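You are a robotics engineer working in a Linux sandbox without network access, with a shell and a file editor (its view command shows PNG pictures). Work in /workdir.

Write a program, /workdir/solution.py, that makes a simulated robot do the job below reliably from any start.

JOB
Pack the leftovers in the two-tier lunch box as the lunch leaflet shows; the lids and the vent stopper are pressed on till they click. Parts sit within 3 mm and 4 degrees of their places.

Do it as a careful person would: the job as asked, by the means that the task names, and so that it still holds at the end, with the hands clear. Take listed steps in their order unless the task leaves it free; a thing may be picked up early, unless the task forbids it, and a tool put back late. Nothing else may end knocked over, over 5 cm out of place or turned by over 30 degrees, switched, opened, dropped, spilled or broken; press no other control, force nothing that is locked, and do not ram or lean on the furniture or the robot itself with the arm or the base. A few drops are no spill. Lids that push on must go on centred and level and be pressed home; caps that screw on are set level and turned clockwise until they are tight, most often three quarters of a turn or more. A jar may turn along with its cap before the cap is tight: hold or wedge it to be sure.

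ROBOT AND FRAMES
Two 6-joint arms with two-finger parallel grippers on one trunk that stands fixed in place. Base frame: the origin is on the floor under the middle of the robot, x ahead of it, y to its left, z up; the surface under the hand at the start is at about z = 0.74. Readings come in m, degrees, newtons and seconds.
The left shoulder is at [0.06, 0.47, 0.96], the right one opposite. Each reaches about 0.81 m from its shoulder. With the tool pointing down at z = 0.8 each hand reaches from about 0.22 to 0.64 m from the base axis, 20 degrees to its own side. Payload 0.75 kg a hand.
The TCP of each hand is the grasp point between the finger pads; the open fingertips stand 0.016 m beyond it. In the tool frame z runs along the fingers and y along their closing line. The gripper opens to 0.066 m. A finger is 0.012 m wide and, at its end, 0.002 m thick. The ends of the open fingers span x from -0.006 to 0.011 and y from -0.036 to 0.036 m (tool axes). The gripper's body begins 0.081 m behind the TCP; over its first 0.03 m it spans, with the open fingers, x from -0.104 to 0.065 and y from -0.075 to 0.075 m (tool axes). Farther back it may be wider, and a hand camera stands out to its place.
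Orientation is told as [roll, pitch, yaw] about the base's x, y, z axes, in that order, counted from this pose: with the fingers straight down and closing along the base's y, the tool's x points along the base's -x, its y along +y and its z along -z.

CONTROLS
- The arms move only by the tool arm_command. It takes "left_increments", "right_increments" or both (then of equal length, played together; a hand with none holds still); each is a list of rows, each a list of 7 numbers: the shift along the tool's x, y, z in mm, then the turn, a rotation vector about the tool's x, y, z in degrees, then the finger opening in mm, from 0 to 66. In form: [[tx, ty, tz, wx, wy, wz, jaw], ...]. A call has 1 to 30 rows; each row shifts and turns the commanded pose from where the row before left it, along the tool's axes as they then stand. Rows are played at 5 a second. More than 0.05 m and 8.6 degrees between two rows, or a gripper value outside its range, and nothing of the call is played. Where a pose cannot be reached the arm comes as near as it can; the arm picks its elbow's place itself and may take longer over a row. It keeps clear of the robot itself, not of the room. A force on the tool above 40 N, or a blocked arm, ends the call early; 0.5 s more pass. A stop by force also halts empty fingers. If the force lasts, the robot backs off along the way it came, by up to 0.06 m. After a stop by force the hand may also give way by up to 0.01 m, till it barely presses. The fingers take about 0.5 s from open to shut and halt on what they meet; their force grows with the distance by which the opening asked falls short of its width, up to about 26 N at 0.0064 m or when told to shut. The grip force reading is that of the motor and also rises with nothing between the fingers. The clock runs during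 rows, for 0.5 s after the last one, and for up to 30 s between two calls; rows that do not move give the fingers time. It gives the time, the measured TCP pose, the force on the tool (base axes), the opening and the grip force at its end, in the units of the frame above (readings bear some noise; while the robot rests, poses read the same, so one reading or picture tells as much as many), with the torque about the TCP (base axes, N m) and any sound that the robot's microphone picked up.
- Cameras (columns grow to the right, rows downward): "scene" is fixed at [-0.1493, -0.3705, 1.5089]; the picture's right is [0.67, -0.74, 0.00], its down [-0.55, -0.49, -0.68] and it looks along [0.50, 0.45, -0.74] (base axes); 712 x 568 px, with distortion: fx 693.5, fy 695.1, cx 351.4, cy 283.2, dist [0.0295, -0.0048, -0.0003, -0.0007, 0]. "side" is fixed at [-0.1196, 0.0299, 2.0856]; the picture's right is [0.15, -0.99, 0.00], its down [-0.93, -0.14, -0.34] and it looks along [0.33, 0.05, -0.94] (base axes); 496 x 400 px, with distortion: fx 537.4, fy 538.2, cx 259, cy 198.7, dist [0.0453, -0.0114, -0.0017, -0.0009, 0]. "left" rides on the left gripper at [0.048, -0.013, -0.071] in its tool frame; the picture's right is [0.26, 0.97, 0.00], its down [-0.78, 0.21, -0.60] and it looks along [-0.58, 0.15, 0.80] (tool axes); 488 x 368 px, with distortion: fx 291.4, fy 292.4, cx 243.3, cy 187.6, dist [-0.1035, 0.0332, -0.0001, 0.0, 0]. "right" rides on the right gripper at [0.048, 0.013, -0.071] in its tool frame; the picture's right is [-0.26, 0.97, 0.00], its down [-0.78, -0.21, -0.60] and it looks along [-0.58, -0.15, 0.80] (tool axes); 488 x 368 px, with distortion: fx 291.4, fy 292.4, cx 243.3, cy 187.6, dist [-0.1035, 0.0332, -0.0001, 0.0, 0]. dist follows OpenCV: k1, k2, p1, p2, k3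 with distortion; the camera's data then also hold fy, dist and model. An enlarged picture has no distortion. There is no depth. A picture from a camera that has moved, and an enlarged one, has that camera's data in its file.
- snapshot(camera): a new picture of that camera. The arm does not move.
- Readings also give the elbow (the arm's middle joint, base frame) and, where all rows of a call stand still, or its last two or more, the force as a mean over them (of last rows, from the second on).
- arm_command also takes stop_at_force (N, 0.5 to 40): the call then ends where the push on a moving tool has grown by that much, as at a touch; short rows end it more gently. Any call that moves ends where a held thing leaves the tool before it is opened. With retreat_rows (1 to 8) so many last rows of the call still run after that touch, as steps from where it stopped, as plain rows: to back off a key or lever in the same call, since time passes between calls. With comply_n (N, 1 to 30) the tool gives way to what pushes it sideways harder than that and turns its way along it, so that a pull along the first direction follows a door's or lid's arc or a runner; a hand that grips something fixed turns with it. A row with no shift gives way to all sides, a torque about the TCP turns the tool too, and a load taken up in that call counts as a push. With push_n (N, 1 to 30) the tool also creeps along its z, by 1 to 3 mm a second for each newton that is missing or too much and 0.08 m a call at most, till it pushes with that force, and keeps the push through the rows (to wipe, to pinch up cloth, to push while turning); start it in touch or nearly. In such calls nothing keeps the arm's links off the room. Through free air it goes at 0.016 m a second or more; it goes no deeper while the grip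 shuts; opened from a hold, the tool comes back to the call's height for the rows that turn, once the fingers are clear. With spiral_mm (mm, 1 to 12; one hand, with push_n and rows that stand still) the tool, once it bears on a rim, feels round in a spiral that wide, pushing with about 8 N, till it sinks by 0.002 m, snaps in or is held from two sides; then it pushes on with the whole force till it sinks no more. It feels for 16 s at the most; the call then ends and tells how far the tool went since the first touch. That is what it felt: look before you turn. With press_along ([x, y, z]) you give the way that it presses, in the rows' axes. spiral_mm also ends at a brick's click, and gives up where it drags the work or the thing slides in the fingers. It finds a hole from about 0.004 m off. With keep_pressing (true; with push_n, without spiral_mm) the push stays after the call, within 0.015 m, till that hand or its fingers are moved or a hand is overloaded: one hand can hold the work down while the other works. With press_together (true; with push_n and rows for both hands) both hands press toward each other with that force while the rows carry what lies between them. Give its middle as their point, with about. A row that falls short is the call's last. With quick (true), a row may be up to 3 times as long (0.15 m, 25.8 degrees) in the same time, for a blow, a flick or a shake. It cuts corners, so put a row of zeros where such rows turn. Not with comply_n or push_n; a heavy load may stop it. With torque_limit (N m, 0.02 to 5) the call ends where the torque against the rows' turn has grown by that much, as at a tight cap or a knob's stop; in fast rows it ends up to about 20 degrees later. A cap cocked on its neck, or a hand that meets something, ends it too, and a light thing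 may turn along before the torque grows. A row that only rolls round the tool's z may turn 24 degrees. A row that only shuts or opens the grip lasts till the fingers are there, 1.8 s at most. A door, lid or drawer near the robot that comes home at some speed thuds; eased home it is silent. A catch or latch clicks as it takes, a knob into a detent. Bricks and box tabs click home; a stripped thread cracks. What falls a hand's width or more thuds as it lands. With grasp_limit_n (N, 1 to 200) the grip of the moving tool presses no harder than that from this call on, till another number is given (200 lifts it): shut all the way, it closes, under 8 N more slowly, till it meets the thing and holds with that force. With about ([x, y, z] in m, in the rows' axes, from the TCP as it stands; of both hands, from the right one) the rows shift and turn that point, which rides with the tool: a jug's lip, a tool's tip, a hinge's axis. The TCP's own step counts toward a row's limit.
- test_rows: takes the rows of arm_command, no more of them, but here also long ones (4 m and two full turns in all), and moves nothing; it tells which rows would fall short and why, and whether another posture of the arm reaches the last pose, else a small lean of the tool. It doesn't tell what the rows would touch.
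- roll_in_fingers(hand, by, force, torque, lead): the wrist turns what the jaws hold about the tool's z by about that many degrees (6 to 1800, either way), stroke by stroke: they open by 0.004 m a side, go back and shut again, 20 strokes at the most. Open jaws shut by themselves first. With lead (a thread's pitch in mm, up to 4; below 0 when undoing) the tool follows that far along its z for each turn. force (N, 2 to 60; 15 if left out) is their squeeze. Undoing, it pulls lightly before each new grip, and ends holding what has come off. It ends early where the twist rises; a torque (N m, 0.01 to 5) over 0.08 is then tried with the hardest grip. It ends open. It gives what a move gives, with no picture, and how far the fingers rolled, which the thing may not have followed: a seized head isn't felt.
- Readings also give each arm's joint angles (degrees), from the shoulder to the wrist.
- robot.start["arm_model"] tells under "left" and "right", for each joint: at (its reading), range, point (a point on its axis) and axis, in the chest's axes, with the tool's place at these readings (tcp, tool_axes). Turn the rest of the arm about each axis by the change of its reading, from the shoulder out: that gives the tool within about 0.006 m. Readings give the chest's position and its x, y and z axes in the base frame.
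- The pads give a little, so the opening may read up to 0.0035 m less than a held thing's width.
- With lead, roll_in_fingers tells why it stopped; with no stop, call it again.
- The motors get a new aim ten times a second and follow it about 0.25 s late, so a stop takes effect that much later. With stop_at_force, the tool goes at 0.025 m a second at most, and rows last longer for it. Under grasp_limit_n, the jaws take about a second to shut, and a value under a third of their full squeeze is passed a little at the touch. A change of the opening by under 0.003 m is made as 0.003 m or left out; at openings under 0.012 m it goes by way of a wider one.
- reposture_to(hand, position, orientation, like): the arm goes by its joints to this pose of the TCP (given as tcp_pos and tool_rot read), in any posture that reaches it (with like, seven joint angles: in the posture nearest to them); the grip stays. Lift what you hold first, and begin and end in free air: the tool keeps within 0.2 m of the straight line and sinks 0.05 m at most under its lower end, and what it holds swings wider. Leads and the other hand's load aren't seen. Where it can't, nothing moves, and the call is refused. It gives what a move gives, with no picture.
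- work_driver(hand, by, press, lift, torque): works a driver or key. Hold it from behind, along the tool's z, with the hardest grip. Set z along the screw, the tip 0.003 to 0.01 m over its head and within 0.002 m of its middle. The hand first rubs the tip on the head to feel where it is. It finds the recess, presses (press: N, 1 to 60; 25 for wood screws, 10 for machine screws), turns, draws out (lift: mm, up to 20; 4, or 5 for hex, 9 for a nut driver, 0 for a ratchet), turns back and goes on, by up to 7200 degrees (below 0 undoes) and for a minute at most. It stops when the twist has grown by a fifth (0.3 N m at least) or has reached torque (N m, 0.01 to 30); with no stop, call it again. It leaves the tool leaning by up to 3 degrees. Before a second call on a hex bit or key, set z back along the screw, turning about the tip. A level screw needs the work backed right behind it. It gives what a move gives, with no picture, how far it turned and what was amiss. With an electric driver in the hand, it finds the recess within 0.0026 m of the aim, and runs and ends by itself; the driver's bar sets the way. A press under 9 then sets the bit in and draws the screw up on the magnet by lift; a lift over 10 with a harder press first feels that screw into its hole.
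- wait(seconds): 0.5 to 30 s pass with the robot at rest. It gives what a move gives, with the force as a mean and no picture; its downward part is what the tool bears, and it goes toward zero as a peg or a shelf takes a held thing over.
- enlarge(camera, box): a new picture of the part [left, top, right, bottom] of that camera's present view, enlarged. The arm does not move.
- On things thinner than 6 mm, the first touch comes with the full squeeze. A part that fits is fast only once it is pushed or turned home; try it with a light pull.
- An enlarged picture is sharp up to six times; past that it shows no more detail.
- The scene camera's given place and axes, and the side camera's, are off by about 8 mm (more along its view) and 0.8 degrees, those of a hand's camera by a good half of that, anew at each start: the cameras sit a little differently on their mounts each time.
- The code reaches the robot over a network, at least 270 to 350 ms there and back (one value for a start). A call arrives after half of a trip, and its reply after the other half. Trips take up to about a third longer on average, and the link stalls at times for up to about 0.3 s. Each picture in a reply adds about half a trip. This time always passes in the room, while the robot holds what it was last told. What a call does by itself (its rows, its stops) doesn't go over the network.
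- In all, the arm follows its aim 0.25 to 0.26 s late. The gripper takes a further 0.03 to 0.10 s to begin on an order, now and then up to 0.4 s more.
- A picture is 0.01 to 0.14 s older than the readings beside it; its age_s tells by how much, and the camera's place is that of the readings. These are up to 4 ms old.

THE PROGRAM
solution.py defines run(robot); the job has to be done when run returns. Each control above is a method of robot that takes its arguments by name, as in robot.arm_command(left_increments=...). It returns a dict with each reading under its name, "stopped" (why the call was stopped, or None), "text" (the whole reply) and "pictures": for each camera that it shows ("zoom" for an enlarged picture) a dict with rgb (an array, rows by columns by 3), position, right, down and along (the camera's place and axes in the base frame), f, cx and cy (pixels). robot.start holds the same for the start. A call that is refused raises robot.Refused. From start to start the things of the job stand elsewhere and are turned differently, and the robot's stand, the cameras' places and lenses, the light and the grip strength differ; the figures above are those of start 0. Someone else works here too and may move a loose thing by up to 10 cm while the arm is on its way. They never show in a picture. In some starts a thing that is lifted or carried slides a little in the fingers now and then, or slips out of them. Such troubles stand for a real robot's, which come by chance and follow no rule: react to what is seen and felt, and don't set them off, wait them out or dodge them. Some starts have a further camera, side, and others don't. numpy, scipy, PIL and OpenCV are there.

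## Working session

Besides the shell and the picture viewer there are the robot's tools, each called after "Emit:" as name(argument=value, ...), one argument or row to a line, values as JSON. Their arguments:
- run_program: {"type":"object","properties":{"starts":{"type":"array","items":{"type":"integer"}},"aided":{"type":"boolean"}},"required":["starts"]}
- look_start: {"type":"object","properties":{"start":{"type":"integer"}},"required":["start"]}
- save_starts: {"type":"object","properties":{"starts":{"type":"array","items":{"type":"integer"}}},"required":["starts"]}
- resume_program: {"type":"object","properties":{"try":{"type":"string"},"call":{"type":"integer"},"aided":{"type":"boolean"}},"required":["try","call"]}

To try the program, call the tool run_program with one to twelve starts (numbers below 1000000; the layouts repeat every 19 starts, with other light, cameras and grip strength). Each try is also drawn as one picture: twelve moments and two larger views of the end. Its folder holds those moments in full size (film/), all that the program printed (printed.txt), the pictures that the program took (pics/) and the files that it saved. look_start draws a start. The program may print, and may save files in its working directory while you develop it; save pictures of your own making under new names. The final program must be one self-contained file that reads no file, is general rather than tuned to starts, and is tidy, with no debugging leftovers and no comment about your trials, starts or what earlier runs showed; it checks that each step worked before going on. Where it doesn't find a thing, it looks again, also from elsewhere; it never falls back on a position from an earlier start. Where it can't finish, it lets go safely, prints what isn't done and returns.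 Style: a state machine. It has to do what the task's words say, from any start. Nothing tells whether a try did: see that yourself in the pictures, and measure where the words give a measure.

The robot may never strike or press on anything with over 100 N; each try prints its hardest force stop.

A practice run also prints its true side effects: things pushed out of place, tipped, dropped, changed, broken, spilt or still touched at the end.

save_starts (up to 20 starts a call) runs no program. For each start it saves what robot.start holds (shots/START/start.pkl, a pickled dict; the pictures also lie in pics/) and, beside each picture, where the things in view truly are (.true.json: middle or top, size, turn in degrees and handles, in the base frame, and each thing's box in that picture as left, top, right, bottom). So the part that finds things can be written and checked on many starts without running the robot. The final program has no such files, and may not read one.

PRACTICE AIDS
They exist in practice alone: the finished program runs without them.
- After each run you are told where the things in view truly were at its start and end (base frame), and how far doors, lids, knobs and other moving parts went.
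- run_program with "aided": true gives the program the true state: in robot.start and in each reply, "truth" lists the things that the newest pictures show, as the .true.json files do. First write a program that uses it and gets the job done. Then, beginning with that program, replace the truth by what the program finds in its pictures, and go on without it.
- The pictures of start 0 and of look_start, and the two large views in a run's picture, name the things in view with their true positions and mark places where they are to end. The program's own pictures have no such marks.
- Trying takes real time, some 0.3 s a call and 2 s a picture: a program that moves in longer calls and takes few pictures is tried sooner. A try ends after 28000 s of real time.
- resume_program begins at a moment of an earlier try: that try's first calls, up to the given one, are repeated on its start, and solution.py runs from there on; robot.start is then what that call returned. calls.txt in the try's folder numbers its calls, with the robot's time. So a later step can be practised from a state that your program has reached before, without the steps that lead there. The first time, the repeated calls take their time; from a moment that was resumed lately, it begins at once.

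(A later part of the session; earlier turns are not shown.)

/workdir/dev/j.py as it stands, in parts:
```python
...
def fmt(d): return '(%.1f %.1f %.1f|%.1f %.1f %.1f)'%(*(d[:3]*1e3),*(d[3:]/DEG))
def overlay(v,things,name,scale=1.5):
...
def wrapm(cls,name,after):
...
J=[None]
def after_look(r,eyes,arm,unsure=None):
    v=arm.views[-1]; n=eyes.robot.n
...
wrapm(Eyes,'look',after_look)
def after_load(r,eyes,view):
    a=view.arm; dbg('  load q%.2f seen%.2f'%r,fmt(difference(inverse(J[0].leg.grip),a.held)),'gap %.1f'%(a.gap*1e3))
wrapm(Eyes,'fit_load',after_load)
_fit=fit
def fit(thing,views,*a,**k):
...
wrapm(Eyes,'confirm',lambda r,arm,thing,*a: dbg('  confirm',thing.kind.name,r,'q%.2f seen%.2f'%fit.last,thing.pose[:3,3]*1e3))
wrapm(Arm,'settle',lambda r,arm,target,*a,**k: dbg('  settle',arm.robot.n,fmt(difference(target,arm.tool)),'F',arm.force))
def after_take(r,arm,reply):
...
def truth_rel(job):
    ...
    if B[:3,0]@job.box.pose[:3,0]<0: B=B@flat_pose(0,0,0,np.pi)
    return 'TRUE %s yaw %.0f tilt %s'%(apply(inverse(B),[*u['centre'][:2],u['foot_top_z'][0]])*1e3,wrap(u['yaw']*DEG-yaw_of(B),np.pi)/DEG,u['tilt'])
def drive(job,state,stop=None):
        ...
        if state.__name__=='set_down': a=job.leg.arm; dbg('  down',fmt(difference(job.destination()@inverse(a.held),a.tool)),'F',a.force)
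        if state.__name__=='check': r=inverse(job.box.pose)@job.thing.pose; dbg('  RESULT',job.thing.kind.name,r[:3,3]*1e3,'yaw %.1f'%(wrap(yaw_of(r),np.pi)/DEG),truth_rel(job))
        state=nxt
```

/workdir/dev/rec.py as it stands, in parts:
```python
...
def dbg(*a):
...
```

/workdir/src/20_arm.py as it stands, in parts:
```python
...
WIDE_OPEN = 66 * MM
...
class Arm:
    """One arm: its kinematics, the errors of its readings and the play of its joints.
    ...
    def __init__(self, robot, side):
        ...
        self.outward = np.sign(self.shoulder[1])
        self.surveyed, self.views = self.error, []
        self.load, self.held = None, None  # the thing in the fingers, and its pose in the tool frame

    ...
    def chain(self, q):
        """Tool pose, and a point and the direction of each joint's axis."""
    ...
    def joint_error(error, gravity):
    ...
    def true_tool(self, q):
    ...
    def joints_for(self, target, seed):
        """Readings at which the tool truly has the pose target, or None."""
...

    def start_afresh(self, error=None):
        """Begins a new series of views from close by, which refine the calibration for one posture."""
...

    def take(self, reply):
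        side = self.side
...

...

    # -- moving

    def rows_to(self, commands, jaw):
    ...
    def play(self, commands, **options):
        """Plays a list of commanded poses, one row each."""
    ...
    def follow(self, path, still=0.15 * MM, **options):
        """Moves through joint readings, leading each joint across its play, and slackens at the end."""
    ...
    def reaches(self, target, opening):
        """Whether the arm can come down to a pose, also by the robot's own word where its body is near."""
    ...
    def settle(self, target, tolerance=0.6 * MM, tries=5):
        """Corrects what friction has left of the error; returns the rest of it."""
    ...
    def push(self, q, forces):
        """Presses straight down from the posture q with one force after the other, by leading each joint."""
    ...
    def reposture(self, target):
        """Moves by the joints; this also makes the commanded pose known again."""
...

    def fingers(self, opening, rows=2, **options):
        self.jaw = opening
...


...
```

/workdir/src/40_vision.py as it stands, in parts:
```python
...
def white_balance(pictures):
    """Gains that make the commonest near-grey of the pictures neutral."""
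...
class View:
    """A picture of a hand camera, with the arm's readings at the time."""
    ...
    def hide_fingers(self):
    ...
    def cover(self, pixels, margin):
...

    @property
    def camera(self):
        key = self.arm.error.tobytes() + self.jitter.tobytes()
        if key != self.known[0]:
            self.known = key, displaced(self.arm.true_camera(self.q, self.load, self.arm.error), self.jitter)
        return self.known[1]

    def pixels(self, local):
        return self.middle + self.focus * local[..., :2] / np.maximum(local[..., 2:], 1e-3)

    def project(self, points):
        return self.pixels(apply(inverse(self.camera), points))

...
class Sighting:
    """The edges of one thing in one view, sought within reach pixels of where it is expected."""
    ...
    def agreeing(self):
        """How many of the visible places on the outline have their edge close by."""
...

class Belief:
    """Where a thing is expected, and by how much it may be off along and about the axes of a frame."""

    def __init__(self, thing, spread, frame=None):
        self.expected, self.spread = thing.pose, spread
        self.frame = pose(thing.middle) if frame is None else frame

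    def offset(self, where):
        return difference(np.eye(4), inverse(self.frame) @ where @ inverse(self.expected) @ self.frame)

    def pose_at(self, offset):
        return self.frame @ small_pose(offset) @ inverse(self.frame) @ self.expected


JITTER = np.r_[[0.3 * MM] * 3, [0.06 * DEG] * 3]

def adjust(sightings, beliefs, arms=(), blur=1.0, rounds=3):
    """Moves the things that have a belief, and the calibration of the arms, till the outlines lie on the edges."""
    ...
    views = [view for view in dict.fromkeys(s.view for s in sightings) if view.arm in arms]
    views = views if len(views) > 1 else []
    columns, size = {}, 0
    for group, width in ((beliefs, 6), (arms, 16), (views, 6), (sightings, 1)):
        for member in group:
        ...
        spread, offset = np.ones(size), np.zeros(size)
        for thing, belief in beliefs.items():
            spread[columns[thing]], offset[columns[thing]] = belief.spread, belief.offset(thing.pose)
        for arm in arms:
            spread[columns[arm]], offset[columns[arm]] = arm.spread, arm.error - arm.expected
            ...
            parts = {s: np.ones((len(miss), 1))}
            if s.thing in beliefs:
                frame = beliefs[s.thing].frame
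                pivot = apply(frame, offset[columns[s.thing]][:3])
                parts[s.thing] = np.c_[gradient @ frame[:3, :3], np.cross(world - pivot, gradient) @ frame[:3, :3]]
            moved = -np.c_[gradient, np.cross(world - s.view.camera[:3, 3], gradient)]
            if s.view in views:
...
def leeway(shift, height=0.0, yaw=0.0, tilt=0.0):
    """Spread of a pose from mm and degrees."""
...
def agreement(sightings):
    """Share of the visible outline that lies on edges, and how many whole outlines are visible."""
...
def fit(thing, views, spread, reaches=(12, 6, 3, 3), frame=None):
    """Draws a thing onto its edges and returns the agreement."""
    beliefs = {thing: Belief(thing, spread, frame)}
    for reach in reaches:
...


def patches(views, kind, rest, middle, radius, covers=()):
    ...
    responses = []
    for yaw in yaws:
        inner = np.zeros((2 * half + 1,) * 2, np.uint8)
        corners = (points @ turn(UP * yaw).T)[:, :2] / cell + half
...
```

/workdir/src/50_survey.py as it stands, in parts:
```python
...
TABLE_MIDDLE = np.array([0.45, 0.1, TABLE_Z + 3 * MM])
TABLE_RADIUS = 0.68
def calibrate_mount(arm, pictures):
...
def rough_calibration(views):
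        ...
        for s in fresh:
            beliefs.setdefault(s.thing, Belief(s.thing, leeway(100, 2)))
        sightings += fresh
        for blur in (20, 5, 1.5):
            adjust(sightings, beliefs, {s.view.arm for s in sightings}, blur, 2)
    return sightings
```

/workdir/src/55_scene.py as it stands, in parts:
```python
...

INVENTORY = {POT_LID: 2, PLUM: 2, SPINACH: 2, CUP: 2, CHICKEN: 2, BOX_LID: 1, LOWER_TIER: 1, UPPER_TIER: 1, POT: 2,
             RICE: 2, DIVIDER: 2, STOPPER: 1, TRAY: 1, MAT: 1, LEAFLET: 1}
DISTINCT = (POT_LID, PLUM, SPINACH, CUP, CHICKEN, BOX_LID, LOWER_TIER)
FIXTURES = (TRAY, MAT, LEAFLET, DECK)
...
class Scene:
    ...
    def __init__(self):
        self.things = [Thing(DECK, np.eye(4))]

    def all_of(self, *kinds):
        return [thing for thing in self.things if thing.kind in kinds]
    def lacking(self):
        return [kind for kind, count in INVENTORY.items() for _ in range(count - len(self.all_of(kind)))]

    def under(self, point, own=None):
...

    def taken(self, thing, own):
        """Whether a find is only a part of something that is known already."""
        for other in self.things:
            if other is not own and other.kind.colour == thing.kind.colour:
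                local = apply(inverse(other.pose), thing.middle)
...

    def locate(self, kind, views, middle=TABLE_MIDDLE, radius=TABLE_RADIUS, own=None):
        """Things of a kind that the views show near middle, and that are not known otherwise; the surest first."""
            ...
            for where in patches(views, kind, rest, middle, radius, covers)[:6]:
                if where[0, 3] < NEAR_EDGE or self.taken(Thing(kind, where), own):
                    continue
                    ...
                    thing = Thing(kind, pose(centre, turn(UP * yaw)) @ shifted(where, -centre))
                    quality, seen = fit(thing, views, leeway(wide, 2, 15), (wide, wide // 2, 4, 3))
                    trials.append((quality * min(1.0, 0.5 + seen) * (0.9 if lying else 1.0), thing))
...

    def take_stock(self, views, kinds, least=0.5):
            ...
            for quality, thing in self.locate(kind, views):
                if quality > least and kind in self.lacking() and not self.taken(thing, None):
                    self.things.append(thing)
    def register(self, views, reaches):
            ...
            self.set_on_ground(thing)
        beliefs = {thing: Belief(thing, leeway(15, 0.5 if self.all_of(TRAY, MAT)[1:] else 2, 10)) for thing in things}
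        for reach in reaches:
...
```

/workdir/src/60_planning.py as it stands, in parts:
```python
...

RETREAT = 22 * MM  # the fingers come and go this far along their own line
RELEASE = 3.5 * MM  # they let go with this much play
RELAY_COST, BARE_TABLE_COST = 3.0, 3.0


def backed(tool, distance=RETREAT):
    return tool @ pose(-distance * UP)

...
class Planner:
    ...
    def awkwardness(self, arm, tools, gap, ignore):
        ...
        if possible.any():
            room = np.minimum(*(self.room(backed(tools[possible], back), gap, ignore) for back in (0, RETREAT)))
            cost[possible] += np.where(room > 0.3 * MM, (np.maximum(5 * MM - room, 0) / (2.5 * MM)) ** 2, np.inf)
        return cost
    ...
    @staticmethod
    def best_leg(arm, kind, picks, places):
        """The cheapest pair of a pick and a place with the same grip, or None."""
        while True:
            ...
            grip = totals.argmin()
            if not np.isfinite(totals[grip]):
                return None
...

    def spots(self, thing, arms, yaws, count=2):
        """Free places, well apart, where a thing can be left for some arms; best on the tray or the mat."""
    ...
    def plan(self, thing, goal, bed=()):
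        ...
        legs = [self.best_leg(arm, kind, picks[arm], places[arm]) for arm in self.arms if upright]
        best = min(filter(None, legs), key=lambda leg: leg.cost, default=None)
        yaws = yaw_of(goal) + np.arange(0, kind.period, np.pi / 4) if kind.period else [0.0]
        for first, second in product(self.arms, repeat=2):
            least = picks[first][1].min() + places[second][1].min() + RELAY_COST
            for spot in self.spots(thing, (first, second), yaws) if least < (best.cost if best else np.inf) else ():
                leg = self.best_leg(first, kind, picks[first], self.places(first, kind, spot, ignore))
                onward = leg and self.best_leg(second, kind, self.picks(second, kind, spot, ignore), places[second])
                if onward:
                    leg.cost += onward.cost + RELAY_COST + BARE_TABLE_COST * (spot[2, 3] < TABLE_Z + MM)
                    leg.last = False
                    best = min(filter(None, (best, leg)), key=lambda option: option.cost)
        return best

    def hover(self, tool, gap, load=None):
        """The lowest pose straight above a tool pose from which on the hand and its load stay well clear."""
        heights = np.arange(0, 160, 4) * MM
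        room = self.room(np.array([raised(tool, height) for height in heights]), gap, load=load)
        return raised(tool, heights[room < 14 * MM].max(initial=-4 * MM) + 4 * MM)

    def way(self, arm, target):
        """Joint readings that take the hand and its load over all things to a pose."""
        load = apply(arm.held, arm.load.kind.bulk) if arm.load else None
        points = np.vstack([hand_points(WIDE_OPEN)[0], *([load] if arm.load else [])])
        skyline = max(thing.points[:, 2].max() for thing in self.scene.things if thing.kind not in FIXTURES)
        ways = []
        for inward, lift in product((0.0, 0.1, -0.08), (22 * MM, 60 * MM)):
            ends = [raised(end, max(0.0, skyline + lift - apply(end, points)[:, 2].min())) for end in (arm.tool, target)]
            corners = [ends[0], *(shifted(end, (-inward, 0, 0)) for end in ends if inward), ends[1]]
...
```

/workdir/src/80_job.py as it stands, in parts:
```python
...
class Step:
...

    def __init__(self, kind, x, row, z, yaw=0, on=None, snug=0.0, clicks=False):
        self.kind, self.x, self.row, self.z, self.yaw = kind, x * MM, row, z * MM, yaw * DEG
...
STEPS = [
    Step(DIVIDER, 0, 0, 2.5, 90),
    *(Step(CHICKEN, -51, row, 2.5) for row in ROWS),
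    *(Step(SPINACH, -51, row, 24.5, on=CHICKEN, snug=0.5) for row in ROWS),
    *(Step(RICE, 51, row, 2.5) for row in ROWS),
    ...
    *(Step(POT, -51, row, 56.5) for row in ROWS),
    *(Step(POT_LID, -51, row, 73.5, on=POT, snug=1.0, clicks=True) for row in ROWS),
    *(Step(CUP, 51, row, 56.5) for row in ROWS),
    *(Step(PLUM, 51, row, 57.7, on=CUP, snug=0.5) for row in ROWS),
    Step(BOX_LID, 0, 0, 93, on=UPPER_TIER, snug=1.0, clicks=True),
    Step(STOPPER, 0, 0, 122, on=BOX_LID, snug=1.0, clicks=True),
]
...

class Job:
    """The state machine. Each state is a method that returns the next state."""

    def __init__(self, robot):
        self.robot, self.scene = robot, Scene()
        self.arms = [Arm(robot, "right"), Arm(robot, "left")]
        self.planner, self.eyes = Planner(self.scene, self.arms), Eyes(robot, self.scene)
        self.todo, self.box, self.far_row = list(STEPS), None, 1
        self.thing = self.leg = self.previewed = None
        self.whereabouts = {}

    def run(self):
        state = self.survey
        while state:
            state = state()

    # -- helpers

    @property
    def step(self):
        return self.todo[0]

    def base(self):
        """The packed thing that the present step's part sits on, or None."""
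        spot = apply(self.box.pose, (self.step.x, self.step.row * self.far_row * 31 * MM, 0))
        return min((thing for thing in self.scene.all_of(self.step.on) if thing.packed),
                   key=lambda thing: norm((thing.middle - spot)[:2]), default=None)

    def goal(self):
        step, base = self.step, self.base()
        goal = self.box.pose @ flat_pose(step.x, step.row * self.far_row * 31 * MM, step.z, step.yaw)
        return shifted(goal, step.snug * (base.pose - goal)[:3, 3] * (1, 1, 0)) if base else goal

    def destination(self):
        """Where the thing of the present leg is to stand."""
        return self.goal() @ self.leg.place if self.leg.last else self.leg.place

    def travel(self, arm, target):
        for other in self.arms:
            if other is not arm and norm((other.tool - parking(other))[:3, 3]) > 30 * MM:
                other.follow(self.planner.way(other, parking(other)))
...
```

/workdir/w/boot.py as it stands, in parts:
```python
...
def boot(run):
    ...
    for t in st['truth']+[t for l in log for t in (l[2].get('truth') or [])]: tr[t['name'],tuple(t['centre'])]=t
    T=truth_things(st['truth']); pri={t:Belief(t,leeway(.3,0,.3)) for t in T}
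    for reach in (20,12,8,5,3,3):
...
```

```bash
cd /workdir && python3 - <<'E'
p='/workdir/src/40_vision.py'; s=open(p).read()
a=s.index('class Belief:'); b=s.index('JITTER =')
s=s[:a]+'''class Belief:
    """By how much some things that move as one may be off their poses, along and about the axes of a frame."""

    def __init__(self, things, spread, frame=None):
        self.expected = {thing: thing.pose for thing in things}
        self.spread, self.offset = spread, np.zeros(6)
        self.frame = pose(things[0].middle) if frame is None else frame

    def move(self, step):
        self.offset = self.offset + step
        for thing, expected in self.expected.items():
            thing.pose = self.frame @ small_pose(self.offset) @ inverse(self.frame) @ expected


'''+s[b:]
s=s.replace('''    views = views if len(views) > 1 else []
''','''    views = views if len(views) > 1 else []
    owners = {thing: belief for belief in beliefs for thing in belief.expected}
''')
s=s.replace('''        for thing, belief in beliefs.items():
            spread[columns[thing]], offset[columns[thing]] = belief.spread, belief.offset(thing.pose)
''','''        for belief in beliefs:
            spread[columns[belief]], offset[columns[belief]] = belief.spread, belief.offset
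''')
s=s.replace('''            if s.thing in beliefs:
                frame = beliefs[s.thing].frame
                pivot = apply(frame, offset[columns[s.thing]][:3])
                parts[s.thing] = np.c_[gradient @ frame[:3, :3], np.cross(world - pivot, gradient) @ frame[:3, :3]]
''','''            if s.thing in owners:
                belief = owners[s.thing]
                pivot, axes = apply(belief.frame, belief.offset[:3]), belief.frame[:3, :3]
                parts[belief] = np.c_[gradient @ axes, np.cross(world - pivot, gradient) @ axes]
''')
s=s.replace('''        for thing, belief in beliefs.items():
            thing.pose = belief.pose_at((offset + step)[columns[thing]])
''','''        for belief in beliefs:
            belief.move(step[columns[belief]])
''')
s=s.replace("beliefs = {thing: Belief(thing, spread, frame)}","beliefs = [Belief([thing], spread, frame)]")
open(p,'w').write(s)

p='/workdir/src/50_survey.py'; s=open(p).read()
s=s.replace("beliefs.setdefault(s.thing, Belief(s.thing, leeway(100, 2)))","beliefs.setdefault(s.thing, Belief([s.thing], leeway(100, 2)))")
s=s.replace("adjust(sightings, beliefs, {s.view.arm for s in sightings}, blur, 2)","adjust(sightings, list(beliefs.values()), {s.view.arm for s in sightings}, blur, 2)")
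open(p,'w').write(s)

p='/workdir/src/55_scene.py'; s=open(p).read()
s=s.replace("CHICKEN: 2, BOX_LID: 1, LOWER_TIER: 1,","CHICKEN: 2, LOWER_TIER: 1, BOX_LID: 1,")
s=s.replace("CHICKEN, BOX_LID, LOWER_TIER)","CHICKEN, LOWER_TIER, BOX_LID)")
s=s.replace("beliefs = {thing: Belief(thing, leeway(15, 0.5 if self.all_of(TRAY, MAT)[1:] else 2, 10)) for thing in things}",
 "beliefs = [Belief([thing], leeway(15, 0.5 if self.all_of(TRAY, MAT)[1:] else 2, 10)) for thing in things]")
s=s.replace('''        self.things = [Thing(DECK, np.eye(4))]
''','''        self.things = [Thing(DECK, np.eye(4))]
        self.carried = []
''')
s=s.replace('''        return [kind for kind, count in INVENTORY.items() for _ in range(count - len(self.all_of(kind)))]
''','''        known = [thing.kind for thing in self.things + self.carried]
        return [kind for kind, count in INVENTORY.items() if known.count(kind) < count]

    def packed(self):
        return [thing for thing in self.things if thing.packed]
''')
s=s.replace('''    def locate(self, kind, views, middle=TABLE_MIDDLE, radius=TABLE_RADIUS, own=None):''','''    def locate(self, kind, views, middle=TABLE_MIDDLE, radius=TABLE_RADIUS, depth=2):''')
s=s.replace("self.taken(Thing(kind, where), own)","self.taken(Thing(kind, where))").replace("self.taken(thing, None)","self.taken(thing)")
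s=s.replace("def taken(self, thing, own):","def taken(self, thing):").replace("if other is not own and other.kind.colour == thing.kind.colour:","if other.kind.colour == thing.kind.colour:")
s=s.replace("leeway(wide, 2, 15)","leeway(wide, depth, 15)")
open(p,'w').write(s)

p='/workdir/src/20_arm.py'; s=open(p).read()
s=s.replace("self.surveyed, self.views = self.error, []","self.surveyed = self.error")
a=s.index('    def start_afresh'); b=s.index('    def take(')
s=s[:a]+s[b:]
s=s.replace('''    # -- moving
''','''    @property
    def holding(self):
        width = self.load.kind.hold.width
        return max(0.3 * width, width - 8 * MM) < self.gap < width + 6 * MM

    @property
    def load_points(self):
        return apply(self.held, self.load.kind.bulk) if self.load else None

    # -- moving
''')
s=s.replace('''    def fingers(self''','''    def regain(self, rise):
        """Goes straight up after a move that was cut short, and takes up the commanded pose again."""
        self.command = self.read
        self.play([raised(self.read, rise * share) for share in np.arange(1, 7) / 6])
        self.reposture(self.tool)

    def fingers(self''')
open(p,'w').write(s)

p='/workdir/src/60_planning.py'; s=open(p).read()
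s=s.replace('''RETREAT = 22 * MM  # the fingers come and go this far along their own line
RELEASE = 3.5 * MM  # they let go with this much play
''','''RELEASE = 3.5 * MM  # the fingers let go with this much play
''')
s=s.replace('''def backed(tool, distance=RETREAT):
''','''def backed(tool, distance):
    """A tool pose, drawn back along the fingers."""
''')
s=s.replace('''            room = np.minimum(*(self.room(backed(tools[possible], back), gap, ignore) for back in (0, RETREAT)))
''','''            lifted = tools[possible] + (pose(25 * MM * UP) - np.eye(4))
            room = np.min([self.room(at, gap, ignore) for at in (tools[possible], backed(tools[possible], 50 * MM), lifted)], 0)
''')
s=s.replace('''    def best_leg(arm, kind, picks, places):
        """The cheapest pair of a pick and a place with the same grip, or None."""''','''    def best_leg(arm, kind, picks, places, bound=np.inf):
        """The cheapest pair of a pick and a place with the same grip, or None if none costs less than bound."""''')
s=s.replace("            if not np.isfinite(totals[grip]):","            if totals[grip] >= bound:")
a=s.index('        best = min(filter(None, legs)'); b=s.index('    def hover(')
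s=s[:a]+'''        best = min(filter(None, legs), key=lambda leg: leg.cost, default=None)
        for first, second in product(self.arms, repeat=2):
            least = picks[first][1].min() + places[second][1].min() + RELAY_COST
            for spot in self.spots(thing, (first, second), goal) if least < (best.cost if best else np.inf) else ():
                toll = RELAY_COST + BARE_TABLE_COST * (spot[2, 3] < TABLE_Z + MM)
                bound = (best.cost if best else np.inf) - toll
                if least - RELAY_COST >= bound:
                    continue
                onward = self.best_leg(second, kind, self.picks(second, kind, spot, ignore), places[second],
                                       bound - picks[first][1].min())
                leg = onward and self.best_leg(first, kind, picks[first], self.places(first, kind, spot, ignore),
                                               bound - onward.cost)
                if leg:
                    best, leg.last = leg, False
                    leg.cost += onward.cost + toll
        return best

    def aside(self, arm, goal):
        """A free place where an arm can leave its load, or None."""
        thing, grip = arm.load, inverse(arm.held)
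        places = np.array([spot @ twin for spot in self.spots(thing, [arm], goal) for twin in thing.kind.twins])
        opening = release_opening(thing.kind.hold)
        costs = self.awkwardness(arm, places.reshape(-1, 4, 4) @ grip, opening, ())
        return next((places[i] for i in costs.argsort() if costs[i] < np.inf and arm.reaches(places[i] @ grip, opening)),
                    None)

'''+s[b:]
s=s.replace("def spots(self, thing, arms, yaws, count=2):","def spots(self, thing, arms, goal, count=2):")
s=s.replace("        for yaw in yaws:\n","        for yaw in yaw_of(goal) + np.arange(0, kind.period or 0.1, np.pi / 4):\n")
a=s.index('    def hover('); b=s.index('    def way(')
s=s[:a]+'''    def hover(self, tool, gap, load):
        """The lowest pose straight above a tool pose from which on the hand and its load stay well clear."""
        return self.first_clear([raised(tool, height) for height in np.arange(0, 160, 2) * MM], gap, load)

    def stand_off(self, tool):
        """Likewise along the fingers, for the empty hand at any opening."""
        return self.first_clear([backed(tool, back) for back in np.arange(24, 160, 4) * MM], WIDE_OPEN, TIP[None])

    def first_clear(self, tools, gap, load):
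        near = self.room(np.array(tools), gap, self.scene.all_of(DECK, LEAFLET), load) < HOVER_ROOM
        return tools[min(len(tools) - 1, np.flatnonzero(near).max(initial=-1) + 1)]

'''+s[b:]
s=s.replace("RELAY_COST, BARE","HOVER_ROOM = 14 * MM\nRELAY_COST, BARE")
s=s.replace("        load = apply(arm.held, arm.load.kind.bulk) if arm.load else None\n","        load = arm.load_points\n")
open(p,'w').write(s)
E
cat > src/70_eyes.py <<'E'


# ---------------------------------------------------------------- looking from close by

class Eyes:
    """Takes series of pictures with a hand camera, and keeps the scene and the arm's calibration true to them."""

    def __init__(self, robot, scene):
        self.robot, self.scene = robot, scene
        self.arm, self.views, self.beliefs, self.sightings = None, [], [], []

    def picture(self, arm):
        height, width = self.robot.start["pictures"][arm.side]["rgb"].shape[:2]
        return self.robot.enlarge(camera=arm.side, box=[0, 0, width, height])["pictures"]["zoom"]

    def begin(self, arm, error=None, unsure=None, doubt=None):
        """Starts a series in one posture of the arm. The thing unsure may be off by doubt."""
        arm.error = arm.expected = arm.surveyed if error is None else error
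        arm.spread = arm.LOCAL_SPREAD * (1.0 if error is None else 0.4)
        self.arm, self.views = arm, []
        self.beliefs = [Belief([thing], doubt if thing is unsure else leeway(0.7, 0.3, 0.7))
                        for thing in self.scene.things if not thing.packed and thing.kind not in FIXTURES]
        if self.scene.packed():
            self.beliefs.append(Belief(self.scene.packed(), leeway(0.5 if error is None else 1.5, 0.1, 0.4)))

    def look(self):
        view = View(self.arm, self.picture(self.arm), self.scene.things)
        view.hide_fingers()
        if self.arm.load:
            self.fit_load(view)
        self.views.append(view)
        things = [thing for belief in self.beliefs for thing in belief.expected]
        for reach in (14, 7, 4, 3):
            self.sightings = [Sighting(view, thing, reach) for view in self.views for thing in things]
            things = list(dict.fromkeys(s.thing for s in self.sightings if s.visible))
            clear = [s for s in self.sightings if s.visible > 8 and len(s.points) > 0.4 * s.visible]
            adjust(clear, self.beliefs, [self.arm], max(1.0, reach / 3), 2)

    def fit_load(self, view):
        """Finds how the thing in the fingers sits, and hides it in the view. Returns the agreement."""
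        arm, thing = view.arm, view.arm.load
        tool, sway = arm.true_tool(view.q), thing.kind.hold.sway
        thing.pose = tool @ arm.held
        spread = np.r_[1.2 * MM, 0.4 * MM, 2.5 * MM, sway, sway, DEG if thing.kind.period else 0.0]
        view.things = ()
        result = fit(thing, [view], spread, (20, 10, 5, 4), tool @ pose(TIP / 2))
        view.things = self.scene.things
        arm.held = inverse(tool) @ thing.pose
        for body in thing.kind.bodies:
            local = apply(inverse(view.camera) @ thing.pose, body)
            view.cover(view.pixels(np.c_[local[:, :2], np.maximum(local[:, 2], 0.01)]), 3)
        return result

    def shows(self, *things):
        """Whether the newest view shows things where they should be; None if it sees too little of their places."""
        quality, seen = agreement([s for s in self.sightings if s.thing in things and s.view is self.views[-1]])
        return None if seen < 0.2 else quality > 0.45
E
python3 - <<'E'
p='/workdir/src/80_job.py'; s=open(p).read()
a=s.index('class Job:')
s=s[:a]+'''class Job:
    """The state machine. Each state is a method that returns the next state."""

    def __init__(self, robot):
        self.robot, self.scene = robot, Scene()
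        self.arms = [Arm(robot, "right"), Arm(robot, "left")]
        self.planner, self.eyes = Planner(self.scene, self.arms), Eyes(robot, self.scene)
        self.todo, self.box, self.far_row = list(STEPS), None, 1
        self.thing = self.leg = self.previewed = None
        self.arm = self.arms[0]
        self.last_seen = None

    # -- helpers

    @property
    def step(self):
        return self.todo[0]

    def nominal_goal(self):
        return self.box.pose @ flat_pose(self.step.x, self.step.row * self.far_row * 31 * MM, self.step.z, self.step.yaw)

    def base(self):
        """The packed thing that the present step's part sits on, or None."""
        return min((thing for thing in self.scene.packed() if thing.kind is self.step.on),
                   key=lambda thing: norm((thing.pose - self.nominal_goal())[:2, 3]), default=None)

    def goal(self):
        goal, base = self.nominal_goal(), self.base()
        return shifted(goal, self.step.snug * (base.pose - goal)[:3, 3] * (1, 1, 0)) if base else goal

    def destination(self):
        """Where the thing of the present leg is to stand."""
        return self.goal() @ self.leg.place if self.leg.last else self.leg.place

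    def travel(self, arm, target):
        for other in self.arms:
            if other is not arm and norm((other.tool - parking(other))[:3, 3]) > 60 * MM:
                self.arm = other
                other.follow(self.planner.way(other, parking(other)))
        self.arm = arm
        arm.follow(self.planner.way(arm, target))

    def withdraw(self):
        """Takes the fingers away from what they touched, up to where they can open wide."""
        self.arm.move(self.planner.stand_off(self.arm.tool), step=9 * MM)
        self.arm.fingers(WIDE_OPEN, 1, grasp_limit_n=FIRM)

    def lose(self, thing):
        self.scene.things.remove(thing)
        self.last_seen = thing.middle
        return self.search

    # -- states

    def survey(self):
        for arm in self.arms:
            arm.reposture(raised(parking(arm), 0.1))
        views = []
        for arm in self.arms:
            pictures = []
            for outlook in OUTLOOKS[arm.side]:
                arm.move(tool_pose(*outlook), step=45 * MM)
                pictures.append(self.eyes.picture(arm))
                views.append(View(arm, pictures[-1], self.scene.things))
            arm.move(parking(arm), step=45 * MM)
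            arm.balance = white_balance(pictures)
            calibrate_mount(arm, pictures)
        for view in views:
            view.hide_fingers()
        rough_calibration(views)
        self.scene.take_stock(views, DISTINCT, 0.3)
        self.scene.register(views, (20, 12, 8, 4))
        self.scene.take_stock(views, INVENTORY)
        self.scene.register(views, (5, 3, 3))
        for arm in self.arms:
            arm.surveyed = arm.error
        if self.scene.lacking():
            raise GiveUp("not found")
        self.box = self.scene.all_of(LOWER_TIER)[0]
        self.box.packed = True
        nearest = min((arm.shoulder - self.box.middle for arm in self.arms), key=norm)
        if self.box.pose[:3, 0] @ nearest > 0:
            self.box.pose = self.box.pose @ flat_pose(0, 0, 0, np.pi)
        self.far_row = -np.sign(self.box.pose[:3, 1] @ nearest)
        return self.choose

    def choose(self):
        if not self.todo:
            return self.finish
        loose = [thing for thing in self.scene.all_of(self.step.kind) if not thing.packed]
        self.thing = min(loose, key=lambda thing: norm(thing.middle - self.goal()[:3, 3]))
        return self.lose(self.thing) if self.step.kind is STOPPER else self.plan

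    def search(self):
        """Looks round the place where the present step's thing was last."""
        kind, middle = self.step.kind, self.last_seen
        arm = min((arm for arm in self.arms if not arm.load), key=lambda arm: norm(arm.shoulder - middle))
        ground = np.r_[middle[:2], TABLE_MIDDLE[2]]
        heading = np.arctan2(*(middle - arm.shoulder)[1::-1])
        self.eyes.begin(arm)
        for turned in (0, 70 * DEG, -70 * DEG):
            tool = pose(rotation=tool_rotation(heading + turned, 5 * DEG))
            sight = apply(tool @ arm.mount, (0, -0.25, 1) * np.array(0.22 + kind.size[0] / 2))
            self.travel(arm, shifted(tool, ground - sight))
            self.eyes.look()
        for quality, thing in self.scene.locate(kind, self.eyes.views, ground, 0.16):
            if quality > 0.55:
                self.thing = thing
                self.scene.things.append(thing)
                self.scene.set_on_ground(thing)
                return self.plan
        raise GiveUp("lost")

    def plan(self):
        bed = [self.base()] if self.step.on is CUP else []
        self.leg = self.planner.plan(self.thing, self.goal(), bed)
        if self.leg is None:
            raise GiveUp("no way")
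        if not self.leg.last:
            return self.approach
        self.leg.place = inverse(self.goal()) @ self.leg.place
        return self.preview

    def preview(self):
        """Looks at the goal with the empty hand, in the posture in which the thing will be brought."""
        arm, grip = self.leg.arm, self.leg.grip
        self.eyes.begin(arm)
        low = self.planner.hover(self.destination() @ grip, WIDE_OPEN, apply(inverse(grip), self.thing.kind.bulk))
        self.travel(arm, backed(low, HIGHER))
        self.eyes.look()
        arm.move(low)
        self.eyes.look()
        self.previewed = arm.error
        return self.approach

    def approach(self):
        arm, thing = self.leg.arm, self.thing
        self.eyes.begin(arm, unsure=thing, doubt=leeway(4, 0.7, 5))
        self.travel(arm, backed(self.planner.stand_off(thing.pose @ self.leg.twin @ self.leg.grip), HIGHER))
        self.eyes.look()
        if self.eyes.shows(thing) is False:
            return self.lose(thing)
        arm.move(self.planner.stand_off(thing.pose @ self.leg.twin @ self.leg.grip))
        self.eyes.look()
        return self.grasp if self.eyes.shows(thing) else self.lose(thing)

    def grasp(self):
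        arm, thing, hold = self.arm, self.thing, self.thing.kind.hold
        tool = thing.pose @ self.leg.twin @ self.leg.grip
        arm.fingers(self.leg.opening, 1)
        arm.move(backed(tool, 22 * MM), step=15 * MM)
        arm.settle(backed(tool, 22 * MM), 1.2 * MM, 3)
        arm.move(tool, step=8 * MM)
        arm.settle(tool, 0.7 * MM, 4)
        arm.fingers(0.0, 2, grasp_limit_n=hold.squeeze)
        self.scene.things.remove(thing)
        self.scene.carried.append(thing)
        arm.load, arm.held = thing, inverse(self.leg.grip)
        arm.move(self.planner.hover(arm.tool, hold.width, arm.load_points), step=12 * MM)
        return self.carry

    def carry(self):
        arm = self.arm
        self.eyes.begin(arm, self.previewed if self.leg.last else None)
        self.travel(arm, backed(self.over_destination(), HIGHER))
        self.eyes.look()
        arm.move(self.over_destination())
        self.eyes.look()
        return self.set_down

    def over_destination(self):
        return self.planner.hover(self.destination() @ inverse(self.arm.held), self.arm.gap, self.arm.load_points)

    def set_down(self):
        arm = self.arm
        tool = self.destination() @ inverse(arm.held)
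        entry = raised(self.over_destination(), -9 * MM)
        arm.move(entry, step=10 * MM)
        arm.settle(entry, 0.5 * MM)
        arm.move(raised(tool, 2 * MM), step=8 * MM)
        arm.settle(raised(tool, 2 * MM), 0.7 * MM, 3)
        arm.move(raised(tool, -0.7 * MM))
        return self.release

    def release(self):
        arm, thing = self.arm, self.thing
        thing.pose = self.destination()
        arm.fingers(max(release_opening(thing.kind.hold), arm.gap + RELEASE), 2)
        arm.load = None
        self.scene.carried.remove(thing)
        self.scene.things.append(thing)
        self.withdraw()
        return self.check if self.leg.last else self.plan

    def check(self):
        arm, thing = self.arm, self.thing
        self.eyes.begin(arm, arm.error, thing, leeway(3, 2, 4, thing.kind.hold.sway / DEG))
        self.eyes.look()
        arm.move(backed(arm.tool, HIGHER))
        self.eyes.look()
        return self.press if self.step.clicks else self.tick_off

    def press(self):
        arm, thing = self.arm, self.thing
        height, opening = self.step.clicks
        tool = pose(rotation=(self.destination() @ self.leg.grip)[:3, :3])
        touch = TIP - (5 * MM * np.clip(tool[2, 0] / 0.08, -1, 1), 0, 0)
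        tool = shifted(tool, apply(thing.pose, height * MM * UP) - apply(tool, touch))
        arm.move(backed(tool, 40 * MM))
        arm.fingers(opening * MM, 1)
        arm.move(raised(tool, 4 * MM), step=12 * MM)
        arm.settle(raised(tool, 4 * MM), 0.7 * MM, 3)
        arm.move(tool)
        for force in (4, 9, 14, 19, 24, 28, 32):
            arm.push(arm.joints_for(raised(tool, (arm.tool - tool)[2, 3]), arm.q), [force - 2, force, force])
        arm.push(arm.q, [20, 10, 0])
        self.withdraw()
        return self.recheck

    def recheck(self):
        self.check()
        return self.tick_off

    def tick_off(self):
        self.thing.packed = True
        self.todo.pop(0)
        return self.choose

    def finish(self):
        for arm in self.arms:
            self.travel(arm, parking(arm))
'''
s=s.replace("snug=0.0, clicks=False","snug=0.0, clicks=None")
s=s.replace("on=POT, snug=1.0, clicks=True","on=POT, snug=1.0, clicks=(11, 0)").replace("on=UPPER_TIER, snug=1.0, clicks=True","on=UPPER_TIER, snug=1.0, clicks=(12, 27)").replace("on=BOX_LID, snug=1.0, clicks=True","on=BOX_LID, snug=1.0, clicks=(19, 0)")
s=s.replace("0, 0, 2.5, 90","0, 0, 4, 90").replace("row, 2.5)","row, 4)").replace("row, 24.5,","row, 26,")
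open(p,'w').write(s)

p='/workdir/dev/j.py'; s=open(p).read()
a=s.index('def after_look'); b=s.index('def after_load')
s=s[:a]+'''def after_look(r,eyes):
    arm=eyes.arm; v=eyes.views[-1]; n=eyes.robot.n; job=J[0]
    overlay(v,eyes.scene.things+([arm.load] if arm.load else []),'%04d %s %s'%(n,job.state_name,job.thing.kind.name if job.thing else ''))
    d=difference(arm.chain(v.q+arm.joint_error(arm.surveyed,v.load))[0],arm.true_tool(v.q))
    S=[s for s in eyes.sightings if s.view is v and s.visible>10]
    mine=[s for s in S if s.thing is job.thing or s.thing.packed and s.thing.kind in (LOWER_TIER,UPPER_TIER,BOX_LID) or s.agreeing()<.5*s.visible]
    dbg('  look',n,'cal',fmt(d),'box',fmt(eyes.beliefs[-1].offset),' '.join('%s:%d/%d'%(s.thing.kind.name[:3],s.agreeing(),s.visible) for s in mine),'+%d'%(len(S)-len(mine)))
    if arm.load and job.leg.last:
        t=arm.load; t.pose=arm.true_tool(v.q)@arm.held; dbg('    est',rel(job),truth_rel(job))
wrapm(Eyes,'look',after_look)
def rel(job):
    r=inverse(job.box.pose)@job.thing.pose; return '%s yaw %.1f tilt %.1f'%(np.round(r[:3,3]*1e3,1),wrap(yaw_of(r),np.pi/2)/DEG,tilt_of(r)/DEG)
'''+s[b:]
a=s.index('_fit=fit'); b=s.index("wrapm(Arm,'settle'")
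s=s[:a]+'''wrapm(Arm,'push',lambda r,arm,q,forces: dbg('  push',arm.robot.n,forces,fmt(difference(arm.true_tool(q),arm.tool)),'z %.1f'%(arm.tool[2,3]*1e3),'F',arm.force))
'''+s[b:]
s=s.replace("""r=inverse(job.box.pose)@job.thing.pose; dbg('  RESULT',job.thing.kind.name,r[:3,3]*1e3,'yaw %.1f'%(wrap(yaw_of(r),np.pi)/DEG),truth_rel(job))""","""dbg('  RESULT',job.thing.kind.name,rel(job),truth_rel(job))""")
s=s.replace("state.__name__=='check'","state.__name__ in('check','recheck')")
s=s.replace("return 'TRUE %s yaw %.0f tilt %s'%(apply(inverse(B),[*u['centre'][:2],u['foot_top_z'][0]])*1e3,wrap(u['yaw']*DEG-yaw_of(B),np.pi)/DEG,u['tilt'])",
 "return 'TRUE %s yaw %.0f tilt %s box %s'%(np.round(apply(inverse(B),[*u['centre'][:2],u['centre'][2]-t.kind.size[2]/2])*1e3,1),wrap(u['yaw']*DEG-yaw_of(B),np.pi/2)/DEG,u['tilt'],b['centre'][:2])")
open(p,'w').write(s)
E
cat > dev/a1.py <<'E'
def exp(robot):
    job=J[0]=Job(robot); job.todo=[STEPS[i] for i in (0,7,8,9,11,17,18)]
    drive(job,job.survey)
E
sed -i 's/{t:Belief(t,leeway(.3,0,.3)) for t in T}/[Belief([t],leeway(.3,0,.3)) for t in T]/' w/boot.py
./build.sh dev/j.py dev/a1.py
```

```text
(no output)
```

Emit:
run_program(
  starts=[7,16],
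  aided=true,
)

```text
start 7: the program ran to its end; ended at 759 s after 369 calls; force stops 0; side effects: none; picture: runs/017_start7/film.png
truly, at the start (base frame, m): lower lunch box tier middle [0.43, 0.223, 0.767], turned -94.0 degrees; upper lunch box tier middle [0.476, 0.47, 0.771], turned -90.0 degrees; divider middle [0.32, 0.613, 0.762], turned -90.0 degrees; leftover chicken piece middle [0.283, 0.045, 0.755], turned -95.0 degrees; leftover spinach clump middle [0.356, 0.062, 0.752], turned -90.0 degrees; rice ball middle [0.356, -0.072, 0.76], turned -90.0 degrees; sauce pot middle [0.434, 0.062, 0.757], turned -90.0 degrees; fluted cup middle [0.513, 0.06, 0.755], turned -90.0 degrees; small plum middle [0.513, -0.084, 0.759], turned -90.0 degrees; divider middle [0.466, 0.624, 0.762], turned -106.0 degrees; leftover chicken piece middle [0.283, -0.06, 0.755], turned -85.0 degrees; leftover spinach clump middle [0.384, 0.015, 0.752], turned -8.0 degrees; rice ball middle [0.334, -0.146, 0.76], turned -157.0 degrees; sauce pot middle [0.434, -0.006, 0.757], turned -90.0 degrees; fluted cup middle [0.513, -0.014, 0.755], turned -90.0 degrees; small plum middle [0.513, -0.146, 0.759], turned -90.0 degrees
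truly, at the end (base frame, m): lower lunch box tier middle [0.428, 0.222, 0.767], turned -93.0 degrees; upper lunch box tier middle [0.428, 0.221, 0.815], turned 87.0 degrees; divider middle [0.428, 0.221, 0.816], turned -93.0 degrees; leftover chicken piece middle [0.283, 0.045, 0.755], turned -95.0 degrees; leftover spinach clump middle [0.356, 0.062, 0.752], turned -90.0 degrees; rice ball middle [0.356, -0.072, 0.76], turned -90.0 degrees; sauce pot middle [0.464, 0.268, 0.811], turned -152.0 degrees; fluted cup middle [0.513, 0.06, 0.755], turned -90.0 degrees; small plum middle [0.513, -0.084, 0.759], turned -90.0 degrees; divider middle [0.428, 0.222, 0.762], turned -93.0 degrees; leftover chicken piece middle [0.283, -0.06, 0.755], turned -85.0 degrees; leftover spinach clump middle [0.384, 0.015, 0.752], turned -8.0 degrees; rice ball middle [0.334, -0.146, 0.76], turned -157.0 degrees; sauce pot middle [0.434, -0.006, 0.757], turned -90.0 degrees; fluted cup middle [0.513, -0.014, 0.755], turned -90.0 degrees; small plum middle [0.513, -0.146, 0.759], turned -90.0 degrees

start 16: the program ran to its end; ended at 749 s after 347 calls; force stops 0; side effects: none; picture: runs/017_start16/film.png
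truly, at the start (base frame, m): lower lunch box tier middle [0.428, 0.175, 0.767], turned -160.0 degrees; upper lunch box tier middle [0.476, 0.42, 0.771], turned -90.0 degrees; divider middle [0.32, 0.563, 0.762], turned -90.0 degrees; leftover chicken piece middle [0.283, -0.005, 0.755], turned -95.0 degrees; leftover spinach clump middle [0.356, 0.012, 0.752], turned -90.0 degrees; rice ball middle [0.356, -0.122, 0.76], turned -90.0 degrees; sauce pot middle [0.413, 0.011, 0.757], turned 39.0 degrees; fluted cup middle [0.61, -0.102, 0.751], turned 4.0 degrees; small plum middle [0.513, -0.134, 0.759], turned -90.0 degrees; divider middle [0.476, 0.563, 0.762], turned -90.0 degrees; leftover chicken piece middle [0.283, -0.11, 0.755], turned -85.0 degrees; leftover spinach clump middle [0.356, -0.056, 0.752], turned -10.0 degrees; rice ball middle [0.353, -0.208, 0.76], turned -151.0 degrees; sauce pot middle [0.434, -0.056, 0.757], turned -90.0 degrees; fluted cup middle [0.5, -0.05, 0.755], turned -90.0 degrees; small plum middle [0.521, -0.213, 0.759], turned -123.0 degrees
truly, at the end (base frame, m): lower lunch box tier middle [0.43, 0.176, 0.767], turned -160.0 degrees; upper lunch box tier middle [0.43, 0.176, 0.815], turned 20.0 degrees; divider middle [0.376, 0.553, 0.762], turned -90.0 degrees; leftover chicken piece middle [0.283, -0.005, 0.755], turned -95.0 degrees; leftover spinach clump middle [0.356, 0.012, 0.752], turned -90.0 degrees; rice ball middle [0.356, -0.122, 0.76], turned -90.0 degrees; sauce pot middle [0.389, 0.132, 0.811], turned -48.0 degrees; fluted cup middle [0.61, -0.102, 0.751], turned 4.0 degrees; small plum middle [0.513, -0.134, 0.759], turned -90.0 degrees; divider middle [0.43, 0.176, 0.762], turned -159.0 degrees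; leftover chicken piece middle [0.283, -0.11, 0.755], turned -85.0 degrees; leftover spinach clump middle [0.356, -0.056, 0.752], turned -10.0 degrees; rice ball middle [0.353, -0.208, 0.76], turned -151.0 degrees; sauce pot middle [0.434, -0.056, 0.757], turned -90.0 degrees; fluted cup middle [0.5, -0.05, 0.755], turned -90.0 degrees; small plum middle [0.521, -0.213, 0.759], turned -123.0 degrees
```

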